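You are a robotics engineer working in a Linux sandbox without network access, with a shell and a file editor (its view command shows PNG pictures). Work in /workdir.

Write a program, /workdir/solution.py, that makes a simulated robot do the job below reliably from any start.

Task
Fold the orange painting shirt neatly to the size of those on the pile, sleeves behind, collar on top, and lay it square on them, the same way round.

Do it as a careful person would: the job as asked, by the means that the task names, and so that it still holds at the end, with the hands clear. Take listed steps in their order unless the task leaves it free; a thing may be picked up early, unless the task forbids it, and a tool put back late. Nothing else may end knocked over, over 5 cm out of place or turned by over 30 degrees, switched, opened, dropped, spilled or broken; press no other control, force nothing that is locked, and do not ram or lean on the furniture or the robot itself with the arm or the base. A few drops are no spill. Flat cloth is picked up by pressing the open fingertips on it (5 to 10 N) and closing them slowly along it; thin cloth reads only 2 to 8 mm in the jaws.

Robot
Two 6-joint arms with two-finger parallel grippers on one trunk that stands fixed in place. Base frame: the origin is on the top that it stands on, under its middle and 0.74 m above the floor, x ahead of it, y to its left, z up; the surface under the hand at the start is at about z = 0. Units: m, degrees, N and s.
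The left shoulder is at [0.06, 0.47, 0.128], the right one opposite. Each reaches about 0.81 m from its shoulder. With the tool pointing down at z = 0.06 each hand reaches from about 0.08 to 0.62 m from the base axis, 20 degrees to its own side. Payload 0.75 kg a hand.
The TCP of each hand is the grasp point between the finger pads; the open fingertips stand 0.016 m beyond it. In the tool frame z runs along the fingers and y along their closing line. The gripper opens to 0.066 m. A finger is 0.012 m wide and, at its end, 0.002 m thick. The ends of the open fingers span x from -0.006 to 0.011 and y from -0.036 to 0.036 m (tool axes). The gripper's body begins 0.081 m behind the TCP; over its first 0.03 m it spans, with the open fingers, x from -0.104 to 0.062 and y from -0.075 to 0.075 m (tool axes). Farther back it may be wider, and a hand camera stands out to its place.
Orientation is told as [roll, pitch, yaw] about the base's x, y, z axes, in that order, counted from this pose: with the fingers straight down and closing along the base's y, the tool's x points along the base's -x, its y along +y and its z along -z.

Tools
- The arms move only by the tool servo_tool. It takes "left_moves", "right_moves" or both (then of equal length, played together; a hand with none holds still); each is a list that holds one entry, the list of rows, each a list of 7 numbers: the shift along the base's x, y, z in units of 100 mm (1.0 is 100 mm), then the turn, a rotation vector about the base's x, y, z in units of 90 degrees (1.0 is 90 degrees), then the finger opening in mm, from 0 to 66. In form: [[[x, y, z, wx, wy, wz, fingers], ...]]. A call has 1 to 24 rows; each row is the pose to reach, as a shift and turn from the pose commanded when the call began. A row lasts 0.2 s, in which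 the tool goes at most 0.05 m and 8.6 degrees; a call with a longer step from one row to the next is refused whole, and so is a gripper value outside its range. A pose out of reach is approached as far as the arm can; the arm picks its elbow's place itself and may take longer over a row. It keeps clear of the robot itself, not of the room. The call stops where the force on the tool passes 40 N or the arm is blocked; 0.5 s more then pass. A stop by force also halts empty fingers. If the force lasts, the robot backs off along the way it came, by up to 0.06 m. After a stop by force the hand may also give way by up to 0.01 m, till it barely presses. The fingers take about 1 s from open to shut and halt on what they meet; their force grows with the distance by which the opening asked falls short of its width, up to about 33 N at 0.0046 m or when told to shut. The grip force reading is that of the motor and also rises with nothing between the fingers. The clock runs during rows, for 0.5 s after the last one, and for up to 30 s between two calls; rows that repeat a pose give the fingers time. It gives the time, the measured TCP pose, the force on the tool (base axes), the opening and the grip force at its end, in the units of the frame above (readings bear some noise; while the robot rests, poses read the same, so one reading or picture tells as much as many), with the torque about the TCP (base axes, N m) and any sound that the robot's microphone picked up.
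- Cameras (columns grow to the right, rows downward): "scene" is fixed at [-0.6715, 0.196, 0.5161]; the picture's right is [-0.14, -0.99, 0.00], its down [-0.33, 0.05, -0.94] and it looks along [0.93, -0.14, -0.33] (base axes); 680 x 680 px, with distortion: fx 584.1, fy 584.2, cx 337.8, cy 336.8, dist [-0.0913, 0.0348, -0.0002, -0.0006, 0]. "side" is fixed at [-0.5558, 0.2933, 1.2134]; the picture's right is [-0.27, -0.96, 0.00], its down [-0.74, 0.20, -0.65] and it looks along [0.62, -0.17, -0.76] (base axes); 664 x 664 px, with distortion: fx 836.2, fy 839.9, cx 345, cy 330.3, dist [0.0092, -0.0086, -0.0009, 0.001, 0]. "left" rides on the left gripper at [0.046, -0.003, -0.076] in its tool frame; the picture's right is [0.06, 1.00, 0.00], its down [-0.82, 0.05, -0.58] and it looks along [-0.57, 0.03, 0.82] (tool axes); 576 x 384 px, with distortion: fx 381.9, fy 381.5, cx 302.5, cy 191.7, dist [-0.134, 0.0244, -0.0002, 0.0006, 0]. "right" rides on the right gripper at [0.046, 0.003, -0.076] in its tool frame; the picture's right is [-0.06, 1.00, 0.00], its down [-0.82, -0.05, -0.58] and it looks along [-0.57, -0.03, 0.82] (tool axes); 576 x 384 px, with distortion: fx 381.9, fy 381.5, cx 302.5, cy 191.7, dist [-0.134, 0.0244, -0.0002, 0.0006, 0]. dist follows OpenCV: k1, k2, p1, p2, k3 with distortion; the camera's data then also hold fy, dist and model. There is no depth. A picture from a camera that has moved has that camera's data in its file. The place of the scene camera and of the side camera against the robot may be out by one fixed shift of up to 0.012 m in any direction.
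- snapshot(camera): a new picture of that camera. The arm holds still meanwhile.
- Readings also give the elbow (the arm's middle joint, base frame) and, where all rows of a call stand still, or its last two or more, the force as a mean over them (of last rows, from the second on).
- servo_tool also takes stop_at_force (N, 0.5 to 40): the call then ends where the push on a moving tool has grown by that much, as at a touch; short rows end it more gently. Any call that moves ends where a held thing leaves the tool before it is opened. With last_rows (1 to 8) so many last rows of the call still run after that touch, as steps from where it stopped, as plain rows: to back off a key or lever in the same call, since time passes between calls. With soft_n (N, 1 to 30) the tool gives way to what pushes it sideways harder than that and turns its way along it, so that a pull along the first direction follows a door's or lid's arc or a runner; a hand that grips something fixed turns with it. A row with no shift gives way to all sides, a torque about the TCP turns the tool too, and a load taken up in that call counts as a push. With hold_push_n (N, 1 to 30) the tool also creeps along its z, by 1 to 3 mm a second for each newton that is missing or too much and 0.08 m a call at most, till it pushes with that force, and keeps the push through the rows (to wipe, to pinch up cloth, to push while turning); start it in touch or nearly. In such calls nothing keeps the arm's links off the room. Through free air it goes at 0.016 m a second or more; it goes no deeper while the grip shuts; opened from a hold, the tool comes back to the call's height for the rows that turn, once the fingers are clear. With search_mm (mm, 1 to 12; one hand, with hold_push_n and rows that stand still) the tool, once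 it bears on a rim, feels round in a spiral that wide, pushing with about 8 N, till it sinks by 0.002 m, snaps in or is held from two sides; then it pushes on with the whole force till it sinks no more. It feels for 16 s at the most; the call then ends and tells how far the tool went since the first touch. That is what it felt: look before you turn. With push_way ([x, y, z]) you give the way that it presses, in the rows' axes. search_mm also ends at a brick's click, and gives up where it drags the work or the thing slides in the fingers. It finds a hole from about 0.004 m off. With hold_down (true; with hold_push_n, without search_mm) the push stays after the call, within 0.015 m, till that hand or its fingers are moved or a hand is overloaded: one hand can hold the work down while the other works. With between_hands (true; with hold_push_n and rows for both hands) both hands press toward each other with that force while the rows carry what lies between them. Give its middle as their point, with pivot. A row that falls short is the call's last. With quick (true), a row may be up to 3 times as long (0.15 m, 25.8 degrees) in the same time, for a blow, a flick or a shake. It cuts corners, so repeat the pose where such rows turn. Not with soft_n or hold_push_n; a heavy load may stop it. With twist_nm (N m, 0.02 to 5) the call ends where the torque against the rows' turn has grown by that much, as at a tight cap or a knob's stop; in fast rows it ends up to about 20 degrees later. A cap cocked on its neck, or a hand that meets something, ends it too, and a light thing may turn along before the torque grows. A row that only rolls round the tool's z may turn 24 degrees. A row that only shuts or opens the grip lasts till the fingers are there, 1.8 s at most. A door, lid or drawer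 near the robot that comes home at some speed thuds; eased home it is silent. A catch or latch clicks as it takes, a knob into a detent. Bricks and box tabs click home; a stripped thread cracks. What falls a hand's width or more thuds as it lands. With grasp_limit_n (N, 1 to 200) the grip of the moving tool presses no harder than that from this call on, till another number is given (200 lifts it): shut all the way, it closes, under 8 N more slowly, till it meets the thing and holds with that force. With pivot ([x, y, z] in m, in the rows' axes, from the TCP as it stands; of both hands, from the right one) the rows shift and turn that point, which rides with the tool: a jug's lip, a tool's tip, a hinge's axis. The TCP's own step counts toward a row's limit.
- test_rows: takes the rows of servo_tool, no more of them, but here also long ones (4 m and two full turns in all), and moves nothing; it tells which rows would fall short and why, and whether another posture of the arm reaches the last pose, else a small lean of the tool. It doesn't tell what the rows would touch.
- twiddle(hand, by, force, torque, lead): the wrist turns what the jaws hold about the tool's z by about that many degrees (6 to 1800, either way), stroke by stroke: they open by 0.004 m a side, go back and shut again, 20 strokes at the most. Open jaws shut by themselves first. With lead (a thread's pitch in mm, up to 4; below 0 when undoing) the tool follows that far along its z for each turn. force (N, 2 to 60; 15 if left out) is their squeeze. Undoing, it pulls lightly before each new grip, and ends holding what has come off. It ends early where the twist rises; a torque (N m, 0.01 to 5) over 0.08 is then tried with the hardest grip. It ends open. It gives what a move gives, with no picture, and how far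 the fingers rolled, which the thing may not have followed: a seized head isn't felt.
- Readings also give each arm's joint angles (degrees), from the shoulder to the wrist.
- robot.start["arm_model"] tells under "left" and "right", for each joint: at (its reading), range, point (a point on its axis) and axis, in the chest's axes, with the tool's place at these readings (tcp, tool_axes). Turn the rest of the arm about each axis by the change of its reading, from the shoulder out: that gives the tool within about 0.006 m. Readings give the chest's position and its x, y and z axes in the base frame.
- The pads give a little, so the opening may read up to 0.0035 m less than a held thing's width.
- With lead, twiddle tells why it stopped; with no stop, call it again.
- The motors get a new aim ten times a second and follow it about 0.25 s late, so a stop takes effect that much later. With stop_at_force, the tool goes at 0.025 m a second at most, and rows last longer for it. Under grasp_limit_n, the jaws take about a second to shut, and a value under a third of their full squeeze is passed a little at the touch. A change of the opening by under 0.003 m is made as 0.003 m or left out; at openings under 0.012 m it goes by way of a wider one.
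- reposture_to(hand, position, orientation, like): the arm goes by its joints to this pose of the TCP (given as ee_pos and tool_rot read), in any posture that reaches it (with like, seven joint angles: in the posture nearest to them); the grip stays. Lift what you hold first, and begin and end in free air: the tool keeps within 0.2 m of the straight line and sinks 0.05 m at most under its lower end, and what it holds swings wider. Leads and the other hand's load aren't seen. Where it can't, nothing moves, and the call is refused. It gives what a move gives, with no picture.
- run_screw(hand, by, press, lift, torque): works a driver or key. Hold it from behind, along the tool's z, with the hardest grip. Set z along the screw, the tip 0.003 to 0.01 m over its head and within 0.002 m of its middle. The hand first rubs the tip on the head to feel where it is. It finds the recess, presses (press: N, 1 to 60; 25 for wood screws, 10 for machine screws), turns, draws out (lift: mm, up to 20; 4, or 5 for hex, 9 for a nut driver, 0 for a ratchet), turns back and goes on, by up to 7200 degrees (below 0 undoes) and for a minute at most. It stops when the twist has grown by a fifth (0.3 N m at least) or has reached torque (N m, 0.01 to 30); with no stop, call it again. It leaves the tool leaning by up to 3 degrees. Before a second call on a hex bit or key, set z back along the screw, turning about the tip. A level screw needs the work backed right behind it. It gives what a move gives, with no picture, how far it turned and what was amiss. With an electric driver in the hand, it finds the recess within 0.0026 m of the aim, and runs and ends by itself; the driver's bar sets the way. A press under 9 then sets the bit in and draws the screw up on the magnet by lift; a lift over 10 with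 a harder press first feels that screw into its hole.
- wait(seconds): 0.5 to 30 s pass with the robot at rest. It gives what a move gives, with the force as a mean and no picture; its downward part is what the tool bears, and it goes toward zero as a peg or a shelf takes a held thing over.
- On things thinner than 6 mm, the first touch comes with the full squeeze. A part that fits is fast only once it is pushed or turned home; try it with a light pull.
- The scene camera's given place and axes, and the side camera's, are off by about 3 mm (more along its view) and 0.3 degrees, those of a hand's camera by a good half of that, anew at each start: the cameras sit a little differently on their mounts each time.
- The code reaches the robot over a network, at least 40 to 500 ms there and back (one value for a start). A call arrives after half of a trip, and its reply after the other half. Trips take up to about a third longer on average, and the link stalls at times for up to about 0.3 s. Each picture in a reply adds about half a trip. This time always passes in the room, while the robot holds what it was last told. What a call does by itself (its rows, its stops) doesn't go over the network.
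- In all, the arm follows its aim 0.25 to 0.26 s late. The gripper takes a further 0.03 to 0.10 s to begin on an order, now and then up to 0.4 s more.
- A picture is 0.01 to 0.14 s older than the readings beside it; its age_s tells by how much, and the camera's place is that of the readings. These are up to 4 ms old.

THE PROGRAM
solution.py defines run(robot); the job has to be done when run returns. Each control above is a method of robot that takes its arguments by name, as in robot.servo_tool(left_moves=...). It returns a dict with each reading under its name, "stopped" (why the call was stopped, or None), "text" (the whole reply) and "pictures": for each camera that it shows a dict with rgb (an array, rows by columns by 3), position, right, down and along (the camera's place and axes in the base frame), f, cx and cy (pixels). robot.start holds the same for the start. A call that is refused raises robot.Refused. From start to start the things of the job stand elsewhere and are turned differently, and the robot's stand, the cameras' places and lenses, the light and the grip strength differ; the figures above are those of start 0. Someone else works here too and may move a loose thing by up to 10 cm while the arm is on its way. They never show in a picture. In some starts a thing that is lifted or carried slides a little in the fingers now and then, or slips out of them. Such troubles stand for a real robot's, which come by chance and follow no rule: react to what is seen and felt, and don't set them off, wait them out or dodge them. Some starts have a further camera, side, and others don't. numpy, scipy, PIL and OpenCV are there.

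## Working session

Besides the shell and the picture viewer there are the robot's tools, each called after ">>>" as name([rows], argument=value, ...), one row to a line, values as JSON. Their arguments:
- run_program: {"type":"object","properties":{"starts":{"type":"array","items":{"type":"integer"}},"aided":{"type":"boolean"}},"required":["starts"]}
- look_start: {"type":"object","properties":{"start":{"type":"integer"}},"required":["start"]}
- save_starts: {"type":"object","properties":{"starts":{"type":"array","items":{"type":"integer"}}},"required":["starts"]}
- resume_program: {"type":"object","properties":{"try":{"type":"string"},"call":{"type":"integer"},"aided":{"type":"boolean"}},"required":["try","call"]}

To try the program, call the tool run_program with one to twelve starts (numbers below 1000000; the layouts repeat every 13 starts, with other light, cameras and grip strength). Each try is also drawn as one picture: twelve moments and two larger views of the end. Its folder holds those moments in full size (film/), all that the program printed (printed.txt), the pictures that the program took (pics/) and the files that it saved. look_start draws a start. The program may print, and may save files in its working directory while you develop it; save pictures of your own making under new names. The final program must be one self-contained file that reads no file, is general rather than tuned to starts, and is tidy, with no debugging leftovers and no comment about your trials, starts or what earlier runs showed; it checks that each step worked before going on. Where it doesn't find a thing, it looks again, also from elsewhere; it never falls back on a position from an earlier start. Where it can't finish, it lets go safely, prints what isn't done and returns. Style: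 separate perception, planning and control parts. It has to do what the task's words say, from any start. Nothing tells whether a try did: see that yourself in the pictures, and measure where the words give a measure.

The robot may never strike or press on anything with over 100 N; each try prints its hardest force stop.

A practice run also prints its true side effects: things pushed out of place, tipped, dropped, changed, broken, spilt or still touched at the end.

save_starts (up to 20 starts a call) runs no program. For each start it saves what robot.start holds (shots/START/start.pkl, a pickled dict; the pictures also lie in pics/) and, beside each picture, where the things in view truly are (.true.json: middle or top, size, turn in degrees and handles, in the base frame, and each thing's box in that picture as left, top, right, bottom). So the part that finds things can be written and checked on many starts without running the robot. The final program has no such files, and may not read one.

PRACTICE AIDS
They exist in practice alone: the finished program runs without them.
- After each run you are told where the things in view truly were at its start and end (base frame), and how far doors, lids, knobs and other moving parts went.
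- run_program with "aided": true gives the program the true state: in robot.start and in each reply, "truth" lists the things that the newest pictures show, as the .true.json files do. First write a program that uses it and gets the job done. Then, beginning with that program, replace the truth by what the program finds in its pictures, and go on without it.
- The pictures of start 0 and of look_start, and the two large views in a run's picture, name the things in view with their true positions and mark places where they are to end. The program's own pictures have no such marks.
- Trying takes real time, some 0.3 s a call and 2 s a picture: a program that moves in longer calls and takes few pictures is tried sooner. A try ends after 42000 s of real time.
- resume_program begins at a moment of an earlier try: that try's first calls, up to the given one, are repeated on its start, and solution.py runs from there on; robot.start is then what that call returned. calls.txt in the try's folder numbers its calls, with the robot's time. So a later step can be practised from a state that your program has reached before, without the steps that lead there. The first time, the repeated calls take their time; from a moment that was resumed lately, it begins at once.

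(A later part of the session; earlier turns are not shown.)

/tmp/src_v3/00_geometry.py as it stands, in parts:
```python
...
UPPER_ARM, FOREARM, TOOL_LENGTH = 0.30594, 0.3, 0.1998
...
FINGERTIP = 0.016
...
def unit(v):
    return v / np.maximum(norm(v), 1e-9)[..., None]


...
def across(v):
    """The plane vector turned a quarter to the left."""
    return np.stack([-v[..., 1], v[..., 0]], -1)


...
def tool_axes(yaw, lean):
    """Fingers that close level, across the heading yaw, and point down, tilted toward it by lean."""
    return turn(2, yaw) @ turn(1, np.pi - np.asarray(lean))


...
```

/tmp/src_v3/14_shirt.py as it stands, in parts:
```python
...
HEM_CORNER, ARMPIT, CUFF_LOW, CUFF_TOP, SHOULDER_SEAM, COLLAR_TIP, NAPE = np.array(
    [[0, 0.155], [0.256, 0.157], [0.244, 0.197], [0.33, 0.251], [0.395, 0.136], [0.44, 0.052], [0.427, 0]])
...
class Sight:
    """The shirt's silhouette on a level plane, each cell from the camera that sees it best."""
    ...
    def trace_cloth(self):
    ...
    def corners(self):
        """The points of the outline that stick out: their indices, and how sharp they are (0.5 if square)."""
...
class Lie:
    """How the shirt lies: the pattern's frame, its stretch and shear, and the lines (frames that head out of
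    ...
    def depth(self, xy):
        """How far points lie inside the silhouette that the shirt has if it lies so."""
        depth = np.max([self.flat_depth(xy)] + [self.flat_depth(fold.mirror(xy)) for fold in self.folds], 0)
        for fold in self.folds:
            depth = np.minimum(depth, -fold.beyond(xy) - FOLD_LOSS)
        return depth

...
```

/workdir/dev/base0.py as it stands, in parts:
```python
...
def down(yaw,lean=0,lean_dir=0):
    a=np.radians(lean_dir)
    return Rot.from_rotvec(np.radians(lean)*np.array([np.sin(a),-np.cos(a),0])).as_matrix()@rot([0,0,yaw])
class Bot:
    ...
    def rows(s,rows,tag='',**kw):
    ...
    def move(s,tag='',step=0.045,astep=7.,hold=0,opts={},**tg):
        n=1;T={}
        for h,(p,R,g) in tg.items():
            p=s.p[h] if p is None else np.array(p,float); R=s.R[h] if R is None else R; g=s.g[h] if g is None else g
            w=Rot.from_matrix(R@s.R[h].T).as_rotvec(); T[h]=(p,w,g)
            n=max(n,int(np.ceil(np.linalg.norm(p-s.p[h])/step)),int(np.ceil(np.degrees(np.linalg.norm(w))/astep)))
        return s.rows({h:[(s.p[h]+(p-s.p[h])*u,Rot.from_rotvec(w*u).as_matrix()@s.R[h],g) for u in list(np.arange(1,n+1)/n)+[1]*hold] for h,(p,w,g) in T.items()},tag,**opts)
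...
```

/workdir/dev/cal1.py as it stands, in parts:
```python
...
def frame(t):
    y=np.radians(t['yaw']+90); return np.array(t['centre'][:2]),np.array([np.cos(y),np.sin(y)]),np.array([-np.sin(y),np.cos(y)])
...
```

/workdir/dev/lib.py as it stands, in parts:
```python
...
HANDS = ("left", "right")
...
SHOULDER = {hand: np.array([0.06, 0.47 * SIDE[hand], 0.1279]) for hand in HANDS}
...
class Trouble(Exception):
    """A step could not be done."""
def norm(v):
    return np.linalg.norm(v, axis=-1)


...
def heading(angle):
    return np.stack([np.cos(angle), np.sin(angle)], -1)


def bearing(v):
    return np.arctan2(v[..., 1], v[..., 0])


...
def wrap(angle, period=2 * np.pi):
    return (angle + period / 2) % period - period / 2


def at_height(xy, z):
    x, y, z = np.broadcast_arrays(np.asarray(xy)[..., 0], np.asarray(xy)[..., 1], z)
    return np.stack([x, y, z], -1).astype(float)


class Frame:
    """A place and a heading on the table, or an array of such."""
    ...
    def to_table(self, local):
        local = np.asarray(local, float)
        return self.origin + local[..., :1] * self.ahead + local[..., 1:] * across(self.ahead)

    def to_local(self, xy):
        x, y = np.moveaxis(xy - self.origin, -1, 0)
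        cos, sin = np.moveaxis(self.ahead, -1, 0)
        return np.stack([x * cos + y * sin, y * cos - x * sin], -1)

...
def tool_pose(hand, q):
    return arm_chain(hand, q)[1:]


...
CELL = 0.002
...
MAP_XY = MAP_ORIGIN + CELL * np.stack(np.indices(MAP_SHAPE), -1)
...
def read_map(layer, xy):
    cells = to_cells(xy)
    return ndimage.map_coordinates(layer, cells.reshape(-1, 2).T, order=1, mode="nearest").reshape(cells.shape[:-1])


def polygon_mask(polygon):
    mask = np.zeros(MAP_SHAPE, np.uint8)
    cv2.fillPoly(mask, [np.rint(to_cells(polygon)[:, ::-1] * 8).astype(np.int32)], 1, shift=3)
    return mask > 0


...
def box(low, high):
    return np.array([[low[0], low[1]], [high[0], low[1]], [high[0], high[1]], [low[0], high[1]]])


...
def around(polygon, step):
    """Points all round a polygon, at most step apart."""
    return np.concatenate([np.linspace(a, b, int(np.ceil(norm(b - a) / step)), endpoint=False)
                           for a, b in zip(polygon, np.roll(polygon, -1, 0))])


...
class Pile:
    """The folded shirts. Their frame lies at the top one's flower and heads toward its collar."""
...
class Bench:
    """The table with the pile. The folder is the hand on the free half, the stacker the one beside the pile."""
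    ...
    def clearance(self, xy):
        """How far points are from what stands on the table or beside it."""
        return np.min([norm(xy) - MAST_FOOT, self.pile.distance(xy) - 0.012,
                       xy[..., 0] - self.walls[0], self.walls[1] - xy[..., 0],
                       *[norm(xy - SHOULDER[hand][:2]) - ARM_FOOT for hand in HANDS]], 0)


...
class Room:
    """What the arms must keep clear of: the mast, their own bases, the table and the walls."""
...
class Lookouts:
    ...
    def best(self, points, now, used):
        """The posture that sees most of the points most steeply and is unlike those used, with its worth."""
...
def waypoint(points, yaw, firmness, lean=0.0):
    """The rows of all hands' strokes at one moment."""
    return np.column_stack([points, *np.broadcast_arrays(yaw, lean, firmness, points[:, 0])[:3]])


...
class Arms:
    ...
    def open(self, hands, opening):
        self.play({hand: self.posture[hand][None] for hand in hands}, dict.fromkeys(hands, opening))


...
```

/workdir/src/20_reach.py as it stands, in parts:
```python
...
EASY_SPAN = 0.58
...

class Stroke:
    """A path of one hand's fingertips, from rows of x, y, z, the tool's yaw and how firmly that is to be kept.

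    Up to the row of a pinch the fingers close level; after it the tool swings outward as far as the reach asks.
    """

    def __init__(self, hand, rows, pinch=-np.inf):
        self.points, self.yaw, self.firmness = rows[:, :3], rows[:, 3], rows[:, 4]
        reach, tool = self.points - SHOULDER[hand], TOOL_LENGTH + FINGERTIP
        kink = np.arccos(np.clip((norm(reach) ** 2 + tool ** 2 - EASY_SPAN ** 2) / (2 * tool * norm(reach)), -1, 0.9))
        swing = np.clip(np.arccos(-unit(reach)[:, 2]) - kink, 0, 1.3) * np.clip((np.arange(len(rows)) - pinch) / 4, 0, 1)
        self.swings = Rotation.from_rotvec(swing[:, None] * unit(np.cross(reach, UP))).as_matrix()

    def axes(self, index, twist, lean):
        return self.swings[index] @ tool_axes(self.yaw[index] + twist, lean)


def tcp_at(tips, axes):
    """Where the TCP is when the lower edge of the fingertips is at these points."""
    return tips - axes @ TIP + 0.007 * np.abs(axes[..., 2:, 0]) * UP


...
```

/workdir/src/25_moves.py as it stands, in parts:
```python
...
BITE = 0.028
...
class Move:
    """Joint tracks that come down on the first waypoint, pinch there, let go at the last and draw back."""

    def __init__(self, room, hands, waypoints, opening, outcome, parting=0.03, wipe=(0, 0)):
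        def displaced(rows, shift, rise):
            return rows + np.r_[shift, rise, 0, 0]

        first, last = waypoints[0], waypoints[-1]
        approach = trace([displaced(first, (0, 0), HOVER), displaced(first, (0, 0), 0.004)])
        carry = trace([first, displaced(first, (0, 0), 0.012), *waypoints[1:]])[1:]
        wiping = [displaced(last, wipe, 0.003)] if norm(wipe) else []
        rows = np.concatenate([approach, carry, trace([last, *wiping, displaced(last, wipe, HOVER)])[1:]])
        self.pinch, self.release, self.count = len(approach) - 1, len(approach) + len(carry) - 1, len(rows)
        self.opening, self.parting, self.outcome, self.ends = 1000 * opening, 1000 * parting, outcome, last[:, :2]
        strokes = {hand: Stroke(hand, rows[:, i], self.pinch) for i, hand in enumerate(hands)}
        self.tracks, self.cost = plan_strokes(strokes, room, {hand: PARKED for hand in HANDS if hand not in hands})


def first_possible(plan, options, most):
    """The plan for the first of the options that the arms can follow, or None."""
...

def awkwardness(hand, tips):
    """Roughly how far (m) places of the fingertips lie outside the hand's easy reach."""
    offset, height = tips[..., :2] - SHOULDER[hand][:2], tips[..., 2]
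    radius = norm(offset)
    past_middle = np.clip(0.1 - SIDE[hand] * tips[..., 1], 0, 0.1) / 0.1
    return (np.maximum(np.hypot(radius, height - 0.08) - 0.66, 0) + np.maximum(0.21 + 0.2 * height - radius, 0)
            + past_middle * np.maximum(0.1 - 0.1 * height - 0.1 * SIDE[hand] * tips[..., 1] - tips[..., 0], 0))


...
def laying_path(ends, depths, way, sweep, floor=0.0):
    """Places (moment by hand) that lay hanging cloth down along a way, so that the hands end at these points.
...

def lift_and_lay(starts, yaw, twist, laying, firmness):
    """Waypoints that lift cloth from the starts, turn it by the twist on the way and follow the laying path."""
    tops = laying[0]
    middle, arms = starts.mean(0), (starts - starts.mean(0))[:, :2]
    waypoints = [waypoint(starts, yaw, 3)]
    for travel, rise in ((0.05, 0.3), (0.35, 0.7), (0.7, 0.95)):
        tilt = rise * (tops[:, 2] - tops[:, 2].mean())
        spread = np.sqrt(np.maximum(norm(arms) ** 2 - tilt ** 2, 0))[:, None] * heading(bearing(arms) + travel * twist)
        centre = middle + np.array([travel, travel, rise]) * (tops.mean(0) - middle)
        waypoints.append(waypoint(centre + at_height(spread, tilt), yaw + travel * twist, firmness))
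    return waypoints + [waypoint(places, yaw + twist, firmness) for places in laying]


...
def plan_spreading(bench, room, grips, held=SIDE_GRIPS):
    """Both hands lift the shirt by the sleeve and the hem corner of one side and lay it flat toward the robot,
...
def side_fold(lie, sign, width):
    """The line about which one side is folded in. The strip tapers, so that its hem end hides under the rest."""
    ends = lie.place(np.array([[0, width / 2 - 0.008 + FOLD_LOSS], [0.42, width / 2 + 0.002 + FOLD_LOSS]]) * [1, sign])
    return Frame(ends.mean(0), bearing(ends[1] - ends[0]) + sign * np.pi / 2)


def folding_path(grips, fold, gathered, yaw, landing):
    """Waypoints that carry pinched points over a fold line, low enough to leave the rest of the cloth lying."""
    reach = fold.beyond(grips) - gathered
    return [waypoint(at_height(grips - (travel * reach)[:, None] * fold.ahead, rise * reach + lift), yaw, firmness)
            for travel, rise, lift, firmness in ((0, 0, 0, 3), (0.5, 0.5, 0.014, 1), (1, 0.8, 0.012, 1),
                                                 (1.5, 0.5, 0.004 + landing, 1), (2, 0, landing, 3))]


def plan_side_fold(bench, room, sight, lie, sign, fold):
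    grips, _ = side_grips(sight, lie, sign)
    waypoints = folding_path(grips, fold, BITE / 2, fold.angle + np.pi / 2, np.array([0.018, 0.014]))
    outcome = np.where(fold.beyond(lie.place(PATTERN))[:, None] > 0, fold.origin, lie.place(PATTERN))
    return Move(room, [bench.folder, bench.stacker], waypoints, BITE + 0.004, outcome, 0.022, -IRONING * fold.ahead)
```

View /workdir/v/a.png

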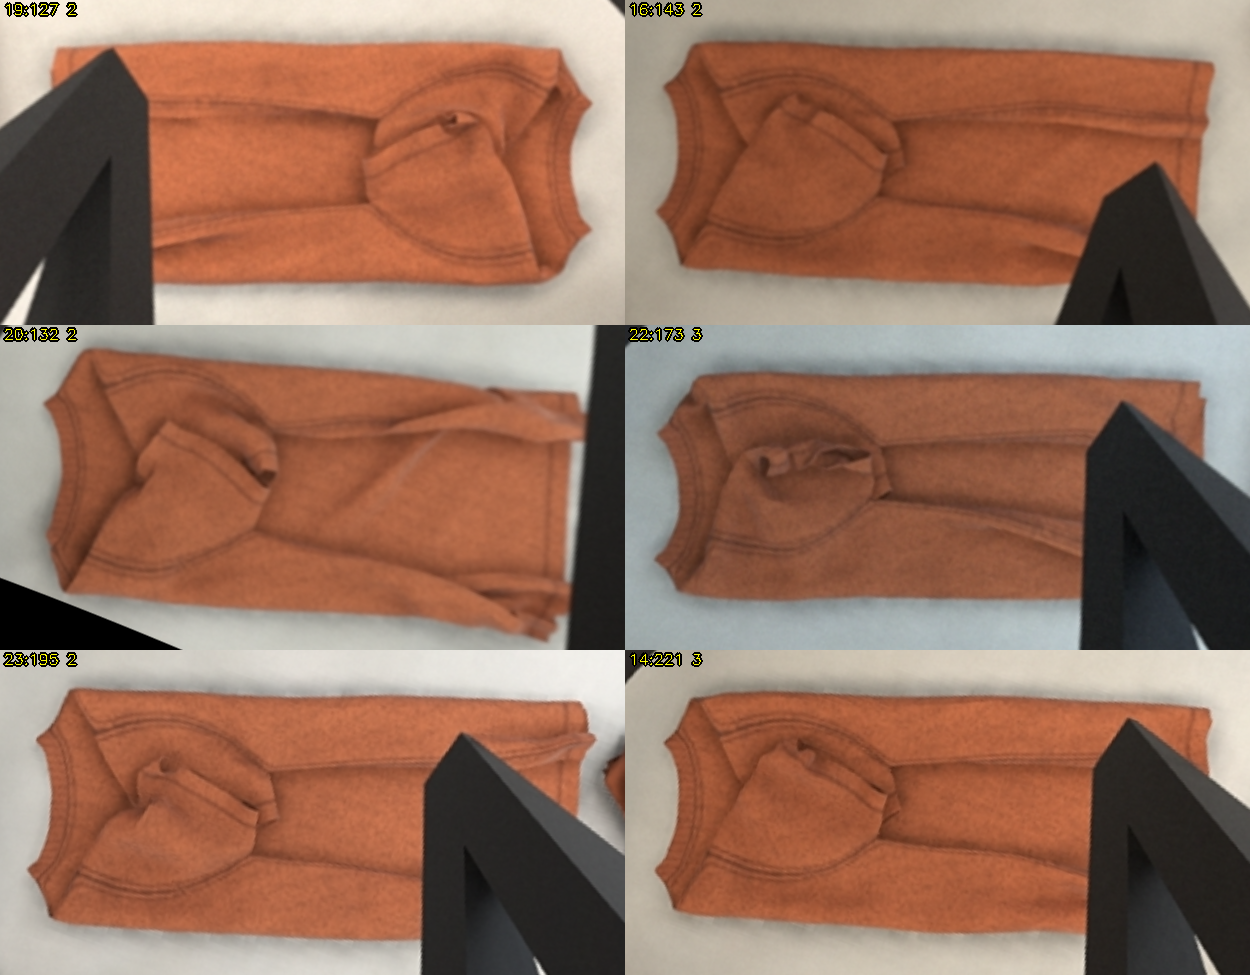

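```bash
cd /workdir && python3 - <<'E'
def sub(f,a,b,n=1):
    s=open(f).read(); assert s.count(a)>=1,(f,a); open(f,'w').write(s.replace(a,b) if n==0 else s.replace(a,b,n))
open('src/14_shirt.py','a').write('''class Oblong:
    """A silhouette with two straight sides, in a frame that lies at its rear end and heads along its middle."""

    def __init__(self, sight, angle):
        self.sight, self.frame = sight, Frame(MAP_XY[sight.cloth].mean(0), angle)
        for _ in range(3):
            local = self.frame.to_local(sight.outline)
            rim = local[(local[:, 0] > local[:, 0].min() + 0.03) & (local[:, 0] < local[:, 0].max() - 0.05)]
            sides = np.array([np.polyfit(*rim[sign * rim[:, 1] > 0.03].T, 1) for sign in (1, -1)])
            slope, offset = sides.mean(0)
            self.frame = Frame(self.frame.to_table([0, offset]), self.frame.angle + np.arctan(slope))
        rear = np.median(self.ends(np.linspace(-0.06, 0.06, 13))[0])
        self.frame = Frame(self.frame.to_table([rear, 0]), self.frame.angle)
        self.width = sides[0, 1] - sides[1, 1] + CELL
        self.length = np.mean([self.ends(sign * np.linspace(0.02, 0.08, 31))[1].max() for sign in (1, -1)])

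    def ends(self, lanes):
        """Where the cloth begins and where it ends along lanes at these distances from the middle."""
        stations = np.arange(-0.3, 0.5, 0.001)
        local = np.stack(np.meshgrid(stations, lanes), -1)
        inside = read_map(self.sight.depth, self.frame.to_table(local)) > 0
        return stations[inside.argmax(1)], stations[::-1][inside[:, ::-1].argmax(1)]


''')
f='src/25_moves.py'
sub(f,"def lift_and_lay(starts, yaw, twist, laying, firmness):\n    \"\"\"Waypoints that lift cloth from the starts, turn it by the twist on the way and follow the laying path.\"\"\"",
"""def lift_and_lay(starts, yaw, twist, laying, firmness, stages=((0.05, 0.3), (0.35, 0.7), (0.7, 0.95))):
    \"\"\"Waypoints that lift cloth from the starts, turn it by the twist on the way and follow the laying path.

    The stages tell which shares of the way and of the rise are done together.
    \"\"\"""")
sub(f,"for travel, rise in ((0.05, 0.3), (0.35, 0.7), (0.7, 0.95)):","for travel, rise in stages:")
open(f,'a').write('''HEM_INSET = 0.024
HEM_LANDING = 0.405
TOW_HEIGHT, TOW_SAG = 0.15, 0.068
HALF_WIPE = 0.03
PACKET_BITE, PACKET_INSET, PACKET_OVER = 0.046, 0.022, 0.004
STACK_SWEEP, STACK_WIPE, STACK_PARTING, STACK_FLOOR, STACK_GATHER = 0.025, 0.02, 0.03, 0.014, 0.012


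def plan_half_fold(bench, room, strip):
    """Both hands tow the strip by its hem until its shoulders come within reach, and fold the hem onto them."""
    lanes = (strip.width / 2 - 0.004 - HEM_INSET) * np.array([1, -1])
    grips = strip.frame.to_table(np.column_stack([strip.ends(lanes)[0] + BITE / 2, lanes]))
    packet = box([HEM_LANDING / 2, -strip.width / 2], [strip.length, strip.width / 2])
    tows = np.arange(0, 0.3, 0.01)
    towed = Frame(strip.frame.to_table(tows[:, None] * [-1, 0])[:, None], strip.frame.angle)
    shoulders = towed.to_table(np.column_stack([[HEM_LANDING] * 2, lanes]))
    hands = towed.to_table(np.column_stack([[TOW_SAG] * 2, lanes]))
    cost = (np.maximum(norm(shoulders - SHOULDER[bench.stacker][:2]).max(1) - 0.57, 0) + 0.05 * tows
            + 3 * np.maximum(norm(hands - SHOULDER[bench.folder][:2]).max(1) - 0.75, 0)
            + 5 * np.maximum(0.022 - bench.clearance(towed.to_table(around(packet, 0.02))).min(1), 0))
    tow = tows[np.argmin(cost)]

    def plan(hands):
        fold = Frame(strip.frame.to_table([(strip.length - COLLAR_TIP[0] + HEM_LANDING) / 2 - tow, 0]),
                     strip.frame.angle + np.pi)
        yaw = fold.angle + np.pi / 2
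        arc = folding_path(grips + tow * fold.ahead, fold, BITE / 2, yaw, np.array([0.022, 0.022]))
        towing = [waypoint(at_height(grips + shift * fold.ahead, height), yaw, firmness) for shift, height, firmness
                  in ((0, 0, 3), (-0.02, 0.08, 1), (tow - TOW_SAG - BITE / 2, TOW_HEIGHT, 1))]
        outcome = strip.frame.to_table(packet - [tow, 0])
        return Move(room, hands, towing + towing[-1:] + arc[2:] if tow else arc, BITE + 0.004, outcome, 0.022,
                    -HALF_WIPE * fold.ahead)

    return cheapest(plan, zip(itertools.permutations(HANDS)))


def plan_stacking(bench, room, packet):
    """Both hands lift the folded shirt by its shoulders, and lay it on the pile with its other face up."""
    pile = bench.pile
    lanes = (packet.width / 2 - PACKET_INSET) * np.array([1, -1])
    station = packet.length - 0.018 + PACKET_OVER - PACKET_BITE / 2
    grips = packet.frame.to_table(np.column_stack([[station] * 2, lanes]))
    hang = station - STACK_GATHER
    ends = pile.frame.to_table(np.column_stack([[(pile.length - packet.length) / 2 - pile.tail + hang] * 2, -lanes]))
    order = np.argsort(-bench.side * ends[:, 1])
    grips, ends = grips[order], ends[order]
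    laying = laying_path(ends, [hang] * 2, pile.frame.ahead, STACK_SWEEP, pile.height + STACK_FLOOR)
    before, after = wrap(bearing(np.array([grips[0] - grips[1], ends[0] - ends[1]])) - bench.side * np.pi / 2)
    waypoints = lift_and_lay(at_height(grips, 0.008), before + bench.side * np.pi / 2, after - before, laying, 1,
                             ((0.05, 0.3), (0.2, 0.85), (0.45, 1), (0.75, 1)))
    return Move(room, [bench.folder, bench.stacker], waypoints, PACKET_BITE, pile.corners(), STACK_PARTING,
                STACK_WIPE * pile.frame.ahead)


''')
sub(f,'def awkwardness(','''def cheapest(plan, options):
    """The plan for that one of the options which suits the arms best."""
    moves = [move for move in (first_possible(plan, [option], 1) for option in options) if move]
    if not moves:
        raise Trouble("the arms cannot follow the path")
    return min(moves, key=lambda move: move.cost)


def awkwardness(''')
E
dev/build.sh; cat > dev/t_reach.py <<'E'
from ld import *
import lib,json,time
lib.log=lambda *a: print('   ',*a)
def bench_of(k):
    T=[t for f in glob.glob(f'/workdir/shots/{k}/pics/*.true.json')+glob.glob(f'/workdir/shots/{k+13}/pics/*.true.json') for t in json.load(open(f))['things']]
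    p=max([t for t in T if 'folded' in t['name']],key=lambda t:t['centre'][2]); a=np.radians(p['yaw']+90)
    front={1:.582,7:.594,2:.452,5:.401,6:.457,11:.448,12:.399}.get(k%13,.644); wall=p['centre'][1]<0
    return Bench(Pile(Frame(np.array(p['centre'][:2])-.0645*heading(a),a),.036,.042,.19),[(front-.69,not wall),(front,wall)])
def painted(b,mask):
    s=Sight(b,.004); s.rgb[:]=200; s.rgb[mask]=(190,95,55); s.quality[:]=1; s.trace_cloth(); return s
def ob(b,poly,a): return Oblong(painted(b,polygon_mask(poly)),a)
def desc(m):
    out=f'cost {m.cost:.2f} n {m.count}'
    for i,(h,t) in enumerate(m.tracks.items()):
        p,A=tool_pose(h,t); out+=f' | {h[0]}'
        for r,w in ((m.pinch,m.waypoints[0]),(m.release,m.waypoints[-1])):
            out+=f' r{norm((p[r]-SHOULDER[h])[:2]):.2f} tilt{np.degrees(np.arccos(-A[r,2,2])):.0f} tw{np.degrees(wrap(bearing(A[r,:2,1])-np.pi/2-w[i,3],np.pi)):.0f}'
    return out
if __name__=='__main__':
  for k in map(int,sys.argv[1:] or range(13)):
    b=bench_of(k); room=Room(*b.walls)
    m=plan_spreading(b,room,np.array([[.35,.2*b.side],[.33,-.12*b.side]])); o=m.outcome
    f=Frame((o[0]+o[-1])/2,bearing(o[8]-(o[0]+o[-1])/2)); print(k,'lay',f.origin.round(2),np.degrees(f.angle).round(),desc(m))
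    lie=Lie(f)
    for sign in (-b.side,b.side):
        fold=side_fold(lie,sign,.182)
        try: print('  side',desc(plan_side_fold(b,room,painted(b,lie.depth(MAP_XY)>0),lie,sign,fold)))
        except Trouble as e: print('  side',e)
        lie=Lie(f,lie.folds+[fold])
    st=Oblong(painted(b,lie.depth(MAP_XY)>0),f.angle)
    try:
        m=plan_half_fold(b,room,st); tow=-f.to_local(m.outcome)[0,0]+.2025; print(f'  half tow {tow:.2f}',desc(m))
        m=plan_stacking(b,room,ob(b,m.outcome+.004*np.array([1,-1,-1,1])[:,None]*f.ahead,f.angle)); print('  stack',desc(m))
    except Trouble as e: print('  ',e)
E
time dev/py dev/t_reach.py
```

```text
built
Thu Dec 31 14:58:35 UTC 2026
0 lay [ 0.24 -0.04] 95.0 cost 0.04 n 44 | l r0.40 tilt5 tw0 r0.22 tilt0 tw0 | r r0.44 tilt0 tw-0 r0.44 tilt3 tw-0
  side cost 0.02 n 17 | l r0.42 tilt0 tw0 r0.23 tilt0 tw0 | r r0.56 tilt0 tw-0 r0.52 tilt0 tw-0
  side cost 0.04 n 17 | l r0.22 tilt5 tw-0 r0.24 tilt5 tw-0 | r r0.43 tilt20 tw0 r0.46 tilt5 tw0
  half tow 0.18 cost 0.24 n 24 | r r0.45 tilt7 tw0 r0.61 tilt17 tw0 | l r0.55 tilt15 tw-0 r0.40 tilt10 tw-0
  stack cost 0.73 n 32 | l r0.37 tilt25 tw0 r0.60 tilt32 tw0 | r r0.65 tilt30 tw20 r0.36 tilt25 tw-0
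1 lay [ 0.22 -0.1 ] 90.0 cost 0.04 n 44 | l r0.40 tilt5 tw0 r0.25 tilt5 tw0 | r r0.44 tilt0 tw-0 r0.39 tilt13 tw-0
  side cost 0.02 n 17 | l r0.46 tilt0 tw0 r0.28 tilt0 tw0 | r r0.49 tilt0 tw-0 r0.45 tilt0 tw-0
  side cost 0.03 n 17 | l r0.25 tilt0 tw-0 r0.29 tilt0 tw-0 | r r0.39 tilt15 tw0 r0.40 tilt5 tw0
    blocked right ndarray [2] [ 0.16  -0.084  0.004]
    noplan half_fold the right hand cannot follow the path
  half tow 0.21 cost 0.31 n 24 | l r0.56 tilt10 tw0 r0.43 tilt7 tw0 | r r0.45 tilt15 tw-0 r0.57 tilt15 tw-0
  stack cost 0.93 n 33 | l r0.45 tilt53 tw0 r0.69 tilt41 tw4 | r r0.56 tilt5 tw-0 r0.18 tilt2 tw-13
2 lay [0.22 0.08] -95.0 cost 0.05 n 44 | r r0.40 tilt5 tw0 r0.26 tilt5 tw0 | l r0.44 tilt0 tw-0 r0.39 tilt15 tw-0
  side cost 0.02 n 17 | r r0.42 tilt0 tw-0 r0.25 tilt0 tw-0 | l r0.52 tilt0 tw0 r0.47 tilt0 tw0
  side cost 0.04 n 17 | r r0.27 tilt0 tw0 r0.26 tilt0 tw0 | l r0.39 tilt18 tw-0 r0.41 tilt5 tw-0
  half tow 0.23 cost 0.47 n 25 | l r0.47 tilt15 tw0 r0.57 tilt18 tw6 | r r0.55 tilt10 tw-0 r0.43 tilt2 tw-0
  stack cost 1.41 n 32 | r r0.39 tilt25 tw0 r0.67 tilt34 tw1 | l r0.60 tilt6 tw-29 r0.17 tilt11 tw4
3 lay [ 0.22 -0.1 ] 90.0 cost 0.04 n 44 | l r0.40 tilt5 tw0 r0.25 tilt5 tw0 | r r0.44 tilt0 tw-0 r0.39 tilt13 tw-0
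  side cost 0.02 n 17 | l r0.46 tilt0 tw0 r0.28 tilt0 tw0 | r r0.49 tilt0 tw-0 r0.45 tilt0 tw-0
  side cost 0.03 n 17 | l r0.25 tilt0 tw-0 r0.29 tilt0 tw-0 | r r0.39 tilt15 tw0 r0.40 tilt5 tw0
    blocked right ndarray [2] [ 0.16  -0.084  0.004]
    noplan half_fold the right hand cannot follow the path
  half tow 0.21 cost 0.31 n 24 | l r0.56 tilt10 tw0 r0.43 tilt7 tw0 | r r0.45 tilt15 tw-0 r0.57 tilt15 tw-0
  stack cost 0.45 n 35 | l r0.45 tilt52 tw0 r0.72 tilt46 tw-2 | r r0.56 tilt10 tw-0 r0.35 tilt10 tw-0
4 lay [ 0.22 -0.08] 90.0 cost 0.04 n 44 | l r0.40 tilt5 tw0 r0.23 tilt5 tw0 | r r0.44 tilt0 tw-0 r0.41 tilt13 tw-0
  side cost 0.02 n 17 | l r0.45 tilt0 tw0 r0.27 tilt0 tw0 | r r0.51 tilt0 tw-0 r0.47 tilt0 tw-0
  side cost 0.04 n 17 | l r0.24 tilt0 tw-0 r0.28 tilt0 tw-0 | r r0.41 tilt18 tw0 r0.42 tilt5 tw0
  half tow 0.20 cost 0.36 n 24 | l r0.54 tilt7 tw0 r0.40 tilt8 tw0 | r r0.46 tilt20 tw-0 r0.59 tilt10 tw0
  stack cost 0.65 n 32 | l r0.43 tilt53 tw0 r0.74 tilt54 tw15 | r r0.59 tilt20 tw1 r0.28 tilt12 tw-0
5 lay [0.24 0.06] -105.0 cost 0.05 n 44 | r r0.40 tilt5 tw0 r0.30 tilt0 tw0 | l r0.44 tilt0 tw-0 r0.40 tilt10 tw-0
  side cost 0.02 n 17 | r r0.35 tilt0 tw-0 r0.23 tilt0 tw-0 | l r0.56 tilt0 tw0 r0.51 tilt0 tw0
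  side cost 0.02 n 17 | r r0.31 tilt0 tw0 r0.23 tilt0 tw0 | l r0.39 tilt10 tw-0 r0.42 tilt5 tw-0
  half tow 0.22 cost 0.45 n 25 | r r0.55 tilt30 tw-0 r0.43 tilt35 tw0 | l r0.42 tilt15 tw0 r0.54 tilt15 tw0
    blocked left ndarray [0 1 2 3] [ 0.259 -0.13   0.083]
    noplan stacking the left hand cannot follow the path
   the left hand cannot follow the path
6 lay [0.22 0.1 ] -95.0 cost 0.04 n 43 | r r0.40 tilt5 tw0 r0.28 tilt5 tw0 | l r0.44 tilt0 tw-0 r0.37 tilt13 tw-0
  side cost 0.02 n 17 | r r0.43 tilt0 tw-0 r0.27 tilt0 tw-0 | l r0.50 tilt0 tw0 r0.46 tilt0 tw0
  side cost 0.03 n 17 | r r0.29 tilt0 tw0 r0.28 tilt0 tw0 | l r0.37 tilt15 tw-0 r0.39 tilt5 tw-0
  half tow 0.22 cost 0.52 n 25 | l r0.45 tilt15 tw0 r0.56 tilt22 tw7 | r r0.57 tilt10 tw-0 r0.44 tilt3 tw-0
  stack cost 1.06 n 33 | r r0.40 tilt25 tw0 r0.66 tilt28 tw-1 | l r0.59 tilt3 tw-20 r0.17 tilt9 tw-0
7 lay [ 0.22 -0.06] 90.0 cost 0.04 n 44 | l r0.40 tilt5 tw0 r0.21 tilt0 tw0 | r r0.44 tilt0 tw-0 r0.43 tilt13 tw-0
  side cost 0.02 n 17 | l r0.44 tilt0 tw0 r0.25 tilt0 tw0 | r r0.52 tilt0 tw-0 r0.49 tilt0 tw-0
  side cost 0.07 n 17 | l r0.22 tilt0 tw-0 r0.27 tilt0 tw-0 | r r0.42 tilt25 tw0 r0.44 tilt5 tw0
  half tow 0.23 cost 0.41 n 25 | l r0.52 tilt2 tw0 r0.41 tilt8 tw0 | r r0.48 tilt20 tw-0 r0.59 tilt11 tw0
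  stack cost 0.51 n 34 | l r0.43 tilt53 tw0 r0.65 tilt30 tw1 | r r0.58 tilt15 tw-0 r0.27 tilt29 tw-0
8 lay [ 0.22 -0.1 ] 90.0 cost 0.04 n 44 | l r0.40 tilt5 tw0 r0.25 tilt5 tw0 | r r0.44 tilt0 tw-0 r0.39 tilt13 tw-0
  side cost 0.02 n 17 | l r0.46 tilt0 tw0 r0.28 tilt0 tw0 | r r0.49 tilt0 tw-0 r0.45 tilt0 tw-0
  side cost 0.03 n 17 | l r0.25 tilt0 tw-0 r0.29 tilt0 tw-0 | r r0.39 tilt15 tw0 r0.40 tilt5 tw0
    blocked right ndarray [2] [ 0.16  -0.084  0.004]
    noplan half_fold the right hand cannot follow the path
  half tow 0.21 cost 0.31 n 24 | l r0.56 tilt10 tw0 r0.43 tilt7 tw0 | r r0.45 tilt15 tw-0 r0.57 tilt15 tw-0
  stack cost 0.46 n 34 | l r0.45 tilt52 tw0 r0.72 tilt50 tw4 | r r0.56 tilt5 tw-0 r0.33 tilt10 tw-0
9 lay [ 0.22 -0.12] 90.0 cost 0.03 n 44 | l r0.40 tilt0 tw0 r0.27 tilt5 tw0 | r r0.44 tilt0 tw-0 r0.37 tilt8 tw-0
  side cost 0.02 n 17 | l r0.47 tilt0 tw0 r0.30 tilt0 tw0 | r r0.48 tilt0 tw-0 r0.44 tilt0 tw-0
  side cost 0.02 n 17 | l r0.27 tilt0 tw-0 r0.31 tilt0 tw-0 | r r0.37 tilt10 tw0 r0.38 tilt5 tw0
    blocked right ndarray [2 3] [ 0.16  -0.105  0.004]
    noplan half_fold the right hand cannot follow the path
  half tow 0.19 cost 0.30 n 24 | l r0.58 tilt10 tw0 r0.43 tilt7 tw0 | r r0.43 tilt15 tw-0 r0.57 tilt15 tw-0
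  stack cost 0.60 n 32 | l r0.45 tilt52 tw0 r0.77 tilt65 tw19 | r r0.56 tilt5 tw-0 r0.28 tilt5 tw-0
10 lay [ 0.22 -0.06] 90.0 cost 0.04 n 44 | l r0.40 tilt5 tw0 r0.21 tilt0 tw0 | r r0.44 tilt0 tw-0 r0.43 tilt13 tw-0
  side cost 0.02 n 17 | l r0.44 tilt0 tw0 r0.25 tilt0 tw0 | r r0.52 tilt0 tw-0 r0.49 tilt0 tw-0
  side cost 0.07 n 17 | l r0.22 tilt0 tw-0 r0.27 tilt0 tw-0 | r r0.42 tilt25 tw0 r0.44 tilt5 tw0
  half tow 0.23 cost 0.41 n 25 | l r0.52 tilt2 tw0 r0.41 tilt8 tw0 | r r0.48 tilt20 tw-0 r0.59 tilt11 tw0
  stack cost 0.49 n 35 | l r0.43 tilt53 tw0 r0.65 tilt30 tw-1 | r r0.58 tilt15 tw-0 r0.31 tilt28 tw-0
11 lay [0.22 0.06] -95.0 cost 0.05 n 44 | r r0.40 tilt5 tw0 r0.24 tilt0 tw0 | l r0.44 tilt0 tw-0 r0.41 tilt18 tw-0
  side cost 0.02 n 17 | r r0.41 tilt0 tw-0 r0.23 tilt0 tw-0 | l r0.53 tilt0 tw0 r0.49 tilt0 tw0
  side cost 0.05 n 17 | r r0.25 tilt0 tw0 r0.25 tilt0 tw0 | l r0.41 tilt20 tw-0 r0.43 tilt5 tw-0
  half tow 0.20 cost 0.47 n 24 | l r0.49 tilt20 tw0 r0.61 tilt12 tw0 | r r0.53 tilt5 tw-0 r0.38 tilt8 tw-0
  stack cost 2.23 n 32 | r r0.34 tilt55 tw0 r0.62 tilt33 tw1 | l r0.65 tilt30 tw-10 r0.19 tilt9 tw0
12 lay [0.22 0.06] -95.0 cost 0.05 n 44 | r r0.40 tilt5 tw0 r0.24 tilt0 tw0 | l r0.44 tilt0 tw-0 r0.41 tilt18 tw-0
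  side cost 0.02 n 14 | r r0.36 tilt0 tw-0 r0.25 tilt0 tw-0 | l r0.53 tilt0 tw0 r0.49 tilt0 tw0
  side cost 0.05 n 17 | r r0.25 tilt0 tw0 r0.25 tilt0 tw0 | l r0.41 tilt20 tw-0 r0.43 tilt5 tw-0
  half tow 0.23 cost 0.54 n 25 | l r0.49 tilt20 tw0 r0.59 tilt13 tw7 | r r0.53 tilt5 tw-0 r0.41 tilt3 tw-0
    blocked left ndarray [0 1] [ 0.272 -0.114  0.083]
    noplan stacking the left hand cannot follow the path
   the left hand cannot follow the path
real	0m42.683s
user	0m36.342s
sys	0m6.539s
```

```bash
cd /workdir && dev/py - <<'E'
from t_reach import *
for k,o,a in ((3,[.22,-.31],90),(12,[.24,.29],-95)):
    b=bench_of(k); room=Room(*b.walls); f=Frame(o,np.radians(a))
    try:
        m=plan_stacking(b,room,ob(b,f.to_table(box([.207,-.09],[.436,.09])),f.angle))
        for h,t in m.tracks.items():
            p,A=tool_pose(h,t)
            for r in range(0,m.count,4): print(h,r,p[r].round(2),np.degrees(t[r]).round(),'x',A[r,:,0].round(1),'z',A[r,:,2].round(1))
    except Trouble as e: print(e)
E
```

```text
left 0 [0.3  0.09 0.1 ] [  43.   48.   55.   39.  116. -132.] x [ 0.6 -0.  -0.8] z [-0.8 -0.  -0.6]
left 4 [0.3  0.08 0.07] [  44.   49.   59.   38.  110. -133.] x [ 0.6  0.  -0.8] z [-0.8 -0.  -0.6]
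left 8 [0.29 0.05 0.18] [  48.   35.   55.   37.  106. -111.] x [ 0.7  0.2 -0.6] z [-0.6 -0.2 -0.8]
left 12 [ 0.26 -0.01  0.26] [ 58.  23.  56.  25.  87. -85.] x [ 0.8  0.5 -0.4] z [-0.2 -0.4 -0.9]
left 16 [ 0.21 -0.11  0.28] [ 75.  26.  52.   4.  64. -37.] x [ 0.4  0.8 -0.5] z [ 0.1 -0.6 -0.8]
left 20 [ 0.16 -0.23  0.28] [82. 38. 42.  0. 39.  4.] x [-0.1  0.5 -0.9] z [ 0.1 -0.9 -0.5]
left 24 [ 0.15 -0.28  0.22] [83. 48. 41.  0. 21. 19.] x [-0.4  0.3 -0.9] z [ 0.1 -0.9 -0.3]
left 28 [ 0.23 -0.24  0.15] [76. 49. 43.  0. 34. 12.] x [-0.3  0.5 -0.8] z [ 0.2 -0.8 -0.6]
left 32 [ 0.32 -0.2   0.08] [69. 54. 43.  0. 38.  5.] x [-0.3  0.6 -0.7] z [ 0.3 -0.7 -0.7]
right 0 [0.15 0.09 0.1 ] [82. 48. 38. -5. 93. 82.] x [-1.   0.  -0.1] z [ 0.1 -0.  -1. ]
right 4 [0.15 0.07 0.07] [82. 44. 53. -5. 82. 80.] x [-1.  -0.1 -0.1] z [ 0.1  0.  -1. ]
right 8 [0.14 0.01 0.18] [ 86.  21.  71. -14.  83.  71.] x [-0.9 -0.3 -0.3] z [ 0.2  0.1 -1. ]
right 12 [ 0.14 -0.1   0.26] [ 89. -10. 100. -24.  72.  55.] x [-0.7 -0.5 -0.5] z [ 0.4  0.3 -0.9]
right 16 [ 0.16 -0.25  0.28] [ 64. -36. 115.   2.  78.  -6.] x [-0.3 -0.9 -0.4] z [ 0.1  0.4 -0.9]
right 20 [ 0.18 -0.37  0.28] [ 31. -39. 114.   7. 102. -69.] x [ 0.2 -1.  -0.1] z [-0.   0.1 -1. ]
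right 24 [ 0.21 -0.41  0.23] [  14.  -38.  123.    5.   95. -101.] x [ 0.4 -0.9 -0.1] z [-0.   0.1 -1. ]
right 28 [ 0.3  -0.37  0.15] [ 18. -17. 123.   5.  75. -99.] x [ 0.4 -0.9 -0.1] z [-0.   0.1 -1. ]
right 32 [ 0.38 -0.33  0.08] [  18.    6.  113.   11.   63. -104.] x [ 0.4 -0.9 -0.2] z [-0.1  0.2 -1. ]
    blocked left ndarray [0 1] [ 0.274 -0.115  0.083]
    noplan stacking the left hand cannot follow the path
the left hand cannot follow the path
```

```bash
cd /workdir && cat > dev/ed.py <<'E'
def sub(f,a,b):
    f='/workdir/'+f; s=open(f).read(); assert s.count(a)==1,(f,a,s.count(a)); open(f,'w').write(s.replace(a,b))
def between(f,a,b,new):
    f='/workdir/'+f; s=open(f).read(); i=s.index(a); j=s.index(b,i+1) if b else len(s); open(f,'w').write(s[:i]+new+s[j:])
E
dev/py - <<'E'
from ed import *
between('src/20_reach.py','class Stroke:','def tcp_at','''class Stroke:
    """A path of one hand's fingertips, from rows of x, y, z, the tool's yaw and how firmly that is to be kept.

    The slants (plane vectors, radians) tell which way the tool tilts from straight down. After the row of a pinch
    it also swings outward as far as the reach asks.
    """

    def __init__(self, hand, rows, pinch=-np.inf, slants=(0, 0)):
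        self.points, self.yaw, self.firmness = rows[:, :3], rows[:, 3], rows[:, 4]
        reach, tool = self.points - SHOULDER[hand], TOOL_LENGTH + FINGERTIP
        outward = unit(reach[:, :2])
        kink = np.arccos(np.clip((norm(reach) ** 2 + tool ** 2 - EASY_SPAN ** 2) / (2 * tool * norm(reach)), -1, 0.9))
        swing = np.clip(np.arccos(-unit(reach)[:, 2]) - kink - (outward * slants).sum(-1), 0, 1.3)
        swing *= np.clip((np.arange(len(rows)) - pinch) / 4, 0, 1)
        self.tilts = Rotation.from_rotvec(at_height(-across(slants + swing[:, None] * outward), 0)).as_matrix()

    def axes(self, index, twist, lean):
        return self.tilts[index] @ tool_axes(self.yaw[index] + twist, lean)


''')
f='src/25_moves.py'
sub(f,"parting=0.03, wipe=(0, 0)):","parting=0.03, wipe=(0, 0), toe_in=0.0):")
sub(f,"""        strokes = {hand: Stroke(hand, rows[:, i], self.pinch) for""","""        slants = toe_in * unit((rows[:, ::-1] - rows)[..., :2])
        strokes = {hand: Stroke(hand, rows[:, i], self.pinch, slants[:, i]) for""")
sub(f,"return rows + np.r_[shift, rise, 0, 0]","return np.hstack([rows[:, :3] + at_height(shift, rise), rows[:, 3:]])")
sub(f,"if norm(wipe) else","if np.any(wipe) else")
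sub(f,"-HALF_WIPE * fold.ahead)","-HALF_WIPE * fold.ahead, 0.2)")
sub(f,"PACKET_BITE, PACKET_INSET, PACKET_OVER = 0.046, 0.022, 0.004","PACKET_BITE, PACKET_INSET, PACKET_BACK, PACKET_SKEW, PACKET_TOE, STACK_SPREAD = 0.044, 0.016, 0.05, np.radians(90), 0.22, -0.008")
between(f,"def plan_stacking",None,'''def plan_stacking(bench, room, packet):
    """Both hands lift the folded shirt by its shoulders, and lay it on the pile with its other face up."""
    pile = bench.pile
    signs = -np.sign(bench.side * pile.frame.ahead[0]) * np.array([1, -1])
    lane, station = packet.width / 2 - PACKET_INSET, packet.length - PACKET_BACK
    grips = packet.frame.to_table(np.column_stack([[station] * 2, signs * lane]))
    hang = station - STACK_GATHER
    landing = (pile.length - packet.length) / 2 - pile.tail + hang
    ends = pile.frame.to_table(np.column_stack([[landing] * 2, -signs * (lane + STACK_SPREAD)]))
    laying = laying_path(ends, [hang] * 2, pile.frame.ahead, STACK_SWEEP, pile.height + STACK_FLOOR)
    before, after = wrap(bearing(np.array([grips[0] - grips[1], ends[0] - ends[1]])) - bench.side * np.pi / 2)
    yaws = packet.frame.angle + np.pi / 2 + signs * PACKET_SKEW
    waypoints = lift_and_lay(at_height(grips, 0.008), yaws, after - before, laying, 0.5,
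                             ((0.05, 0.3), (0.2, 0.85), (0.45, 1), (0.75, 1)))
    return Move(room, [bench.folder, bench.stacker], waypoints, PACKET_BITE, pile.corners(), STACK_PARTING,
                STACK_WIPE * heading(pile.frame.angle - signs * PACKET_SKEW), PACKET_TOE)


''')
sub('dev/t_reach.py',"; print(k,'lay',f.origin.round(2),np.degrees(f.angle).round(),desc(m))","; print(k,'lay',f.origin.round(2),np.degrees(f.angle).round())")
sub('dev/t_reach.py',"try: print('  side',desc(plan_side_fold(b,room,painted(b,lie.depth(MAP_XY)>0),lie,sign,fold)))","try: plan_side_fold(b,room,painted(b,lie.depth(MAP_XY)>0),lie,sign,fold)")
sub('dev/t_reach.py',"lib.log=lambda *a: print('   ',*a)","lib.log=lambda *a: os.environ.get('V') and print('   ',*a)\nexec(os.environ.get('X',''),lib.__dict__)")
E
dev/build.sh; dev/py dev/t_reach.py; X="PACKET_SKEW=np.radians(45);PACKET_BACK=.04;PACKET_INSET=.02" dev/py dev/t_reach.py 0 1 2 4 5 9 11 12 | grep -v half
```

```text
built
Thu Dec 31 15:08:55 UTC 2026
0 lay [ 0.24 -0.04] 95.0
  half tow 0.18 cost 0.11 n 24 | r r0.45 tilt7 tw0 r0.61 tilt16 tw1 | l r0.55 tilt16 tw-0 r0.40 tilt16 tw-0
  stack cost 0.21 n 32 | l r0.38 tilt13 tw0 r0.60 tilt24 tw7 | r r0.63 tilt18 tw0 r0.35 tilt13 tw0
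1 lay [ 0.22 -0.1 ] 90.0
  half tow 0.21 cost 0.16 n 24 | l r0.56 tilt11 tw-0 r0.43 tilt6 tw0 | r r0.45 tilt16 tw-0 r0.57 tilt20 tw-0
  stack cost 1.29 n 31 | l r0.47 tilt24 tw0 r0.69 tilt35 tw-3 | r r0.55 tilt14 tw0 r0.18 tilt32 tw1
2 lay [0.22 0.08] -95.0
  half tow 0.23 cost 0.28 n 25 | l r0.47 tilt16 tw0 r0.57 tilt20 tw0 | r r0.55 tilt8 tw-0 r0.43 tilt1 tw-0
  stack cost 0.08 n 31 | r r0.41 tilt16 tw0 r0.67 tilt30 tw-1 | l r0.59 tilt19 tw0 r0.19 tilt19 tw0
3 lay [ 0.22 -0.1 ] 90.0
  half tow 0.21 cost 0.16 n 24 | l r0.56 tilt11 tw-0 r0.43 tilt6 tw0 | r r0.45 tilt16 tw-0 r0.57 tilt20 tw-0
  stack cost 1.13 n 34 | l r0.47 tilt24 tw0 r0.72 tilt47 tw2 | r r0.54 tilt22 tw10 r0.34 tilt13 tw-0
4 lay [ 0.22 -0.08] 90.0
  half tow 0.20 cost 0.15 n 24 | l r0.54 tilt7 tw0 r0.40 tilt10 tw0 | r r0.46 tilt16 tw-0 r0.59 tilt16 tw-1
  stack cost 1.14 n 30 | l r0.44 tilt28 tw0 r0.73 tilt51 tw-13 | r r0.58 tilt13 tw0 r0.27 tilt16 tw0
5 lay [0.24 0.06] -105.0
  half tow 0.22 cost 0.23 n 25 | l r0.50 tilt16 tw0 r0.60 tilt14 tw0 | r r0.54 tilt31 tw0 r0.42 tilt27 tw-0
  stack cost 0.29 n 34 | r r0.39 tilt16 tw0 r0.64 tilt23 tw2 | l r0.62 tilt27 tw0 r0.20 tilt29 tw1
6 lay [0.22 0.1 ] -95.0
  half tow 0.22 cost 0.28 n 25 | l r0.45 tilt16 tw0 r0.56 tilt21 tw0 | r r0.57 tilt11 tw-0 r0.44 tilt1 tw-0
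  stack cost 0.13 n 32 | r r0.42 tilt19 tw0 r0.67 tilt31 tw1 | l r0.58 tilt19 tw0 r0.18 tilt32 tw0
7 lay [ 0.22 -0.06] 90.0
  half tow 0.23 cost 0.19 n 25 | l r0.52 tilt27 tw-0 r0.41 tilt31 tw-0 | r r0.48 tilt16 tw-0 r0.58 tilt15 tw-1
  stack cost 0.90 n 33 | l r0.45 tilt28 tw0 r0.65 tilt25 tw-0 | r r0.57 tilt13 tw-0 r0.26 tilt13 tw-10
8 lay [ 0.22 -0.1 ] 90.0
  half tow 0.21 cost 0.16 n 24 | l r0.56 tilt11 tw-0 r0.43 tilt6 tw0 | r r0.45 tilt16 tw-0 r0.57 tilt20 tw-0
  stack cost 0.96 n 33 | l r0.47 tilt24 tw0 r0.71 tilt45 tw-3 | r r0.55 tilt14 tw-0 r0.31 tilt26 tw-10
9 lay [ 0.22 -0.12] 90.0
  half tow 0.19 cost 0.16 n 24 | l r0.58 tilt11 tw0 r0.43 tilt6 tw0 | r r0.43 tilt16 tw-0 r0.57 tilt20 tw-0
  stack cost 1.04 n 31 | l r0.47 tilt24 tw0 r0.76 tilt61 tw-19 | r r0.55 tilt14 tw0 r0.26 tilt13 tw0
10 lay [ 0.22 -0.06] 90.0
  half tow 0.23 cost 0.19 n 25 | l r0.52 tilt27 tw-0 r0.41 tilt31 tw-0 | r r0.48 tilt16 tw-0 r0.58 tilt15 tw-1
  stack cost 1.02 n 34 | l r0.45 tilt28 tw0 r0.66 tilt28 tw1 | r r0.57 tilt13 tw-0 r0.29 tilt17 tw-20
11 lay [0.22 0.06] -95.0
  half tow 0.20 cost 0.19 n 24 | l r0.49 tilt16 tw0 r0.61 tilt17 tw1 | r r0.53 tilt28 tw0 r0.38 tilt30 tw0
  stack cost 1.33 n 31 | r r0.36 tilt16 tw0 r0.63 tilt20 tw-0 | l r0.64 tilt25 tw0 r0.19 tilt23 tw0
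12 lay [0.22 0.06] -95.0
  half tow 0.23 cost 0.20 n 25 | l r0.49 tilt16 tw0 r0.59 tilt15 tw1 | r r0.53 tilt28 tw0 r0.41 tilt28 tw0
  stack cost 0.19 n 33 | r r0.39 tilt13 tw0 r0.60 tilt14 tw0 | l r0.61 tilt24 tw0 r0.22 tilt20 tw-7
0 lay [ 0.24 -0.04] 95.0
  stack cost 0.12 n 32 | l r0.37 tilt13 tw1 r0.60 tilt13 tw1 | r r0.64 tilt28 tw-1 r0.36 tilt21 tw-1
1 lay [ 0.22 -0.1 ] 90.0
  stack cost 0.73 n 33 | l r0.46 tilt35 tw1 r0.69 tilt44 tw6 | r r0.56 tilt10 tw-1 r0.19 tilt41 tw-4
2 lay [0.22 0.08] -95.0
  stack cost 0.25 n 32 | r r0.40 tilt17 tw1 r0.67 tilt31 tw4 | l r0.60 tilt45 tw-1 r0.18 tilt16 tw9
4 lay [ 0.22 -0.08] 90.0
  stack cost 0.79 n 31 | l r0.43 tilt38 tw1 r0.74 tilt56 tw3 | r r0.59 tilt14 tw-1 r0.28 tilt13 tw-1
5 lay [0.24 0.06] -105.0
  stack cost 0.83 n 36 | r r0.38 tilt17 tw1 r0.64 tilt22 tw2 | l r0.63 tilt46 tw19 r0.20 tilt43 tw20
9 lay [ 0.22 -0.12] 90.0
  stack cost 0.80 n 32 | l r0.46 tilt35 tw1 r0.77 tilt62 tw-27 | r r0.56 tilt10 tw-1 r0.27 tilt10 tw-1
11 lay [0.22 0.06] -95.0
  stack cost 1.19 n 32 | r r0.35 tilt13 tw1 r0.63 tilt24 tw2 | l r0.64 tilt51 tw13 r0.19 tilt12 tw18
12 lay [0.22 0.06] -95.0
  stack cost 0.33 n 34 | r r0.38 tilt17 tw1 r0.60 tilt18 tw1 | l r0.62 tilt43 tw9 r0.23 tilt35 tw3
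```

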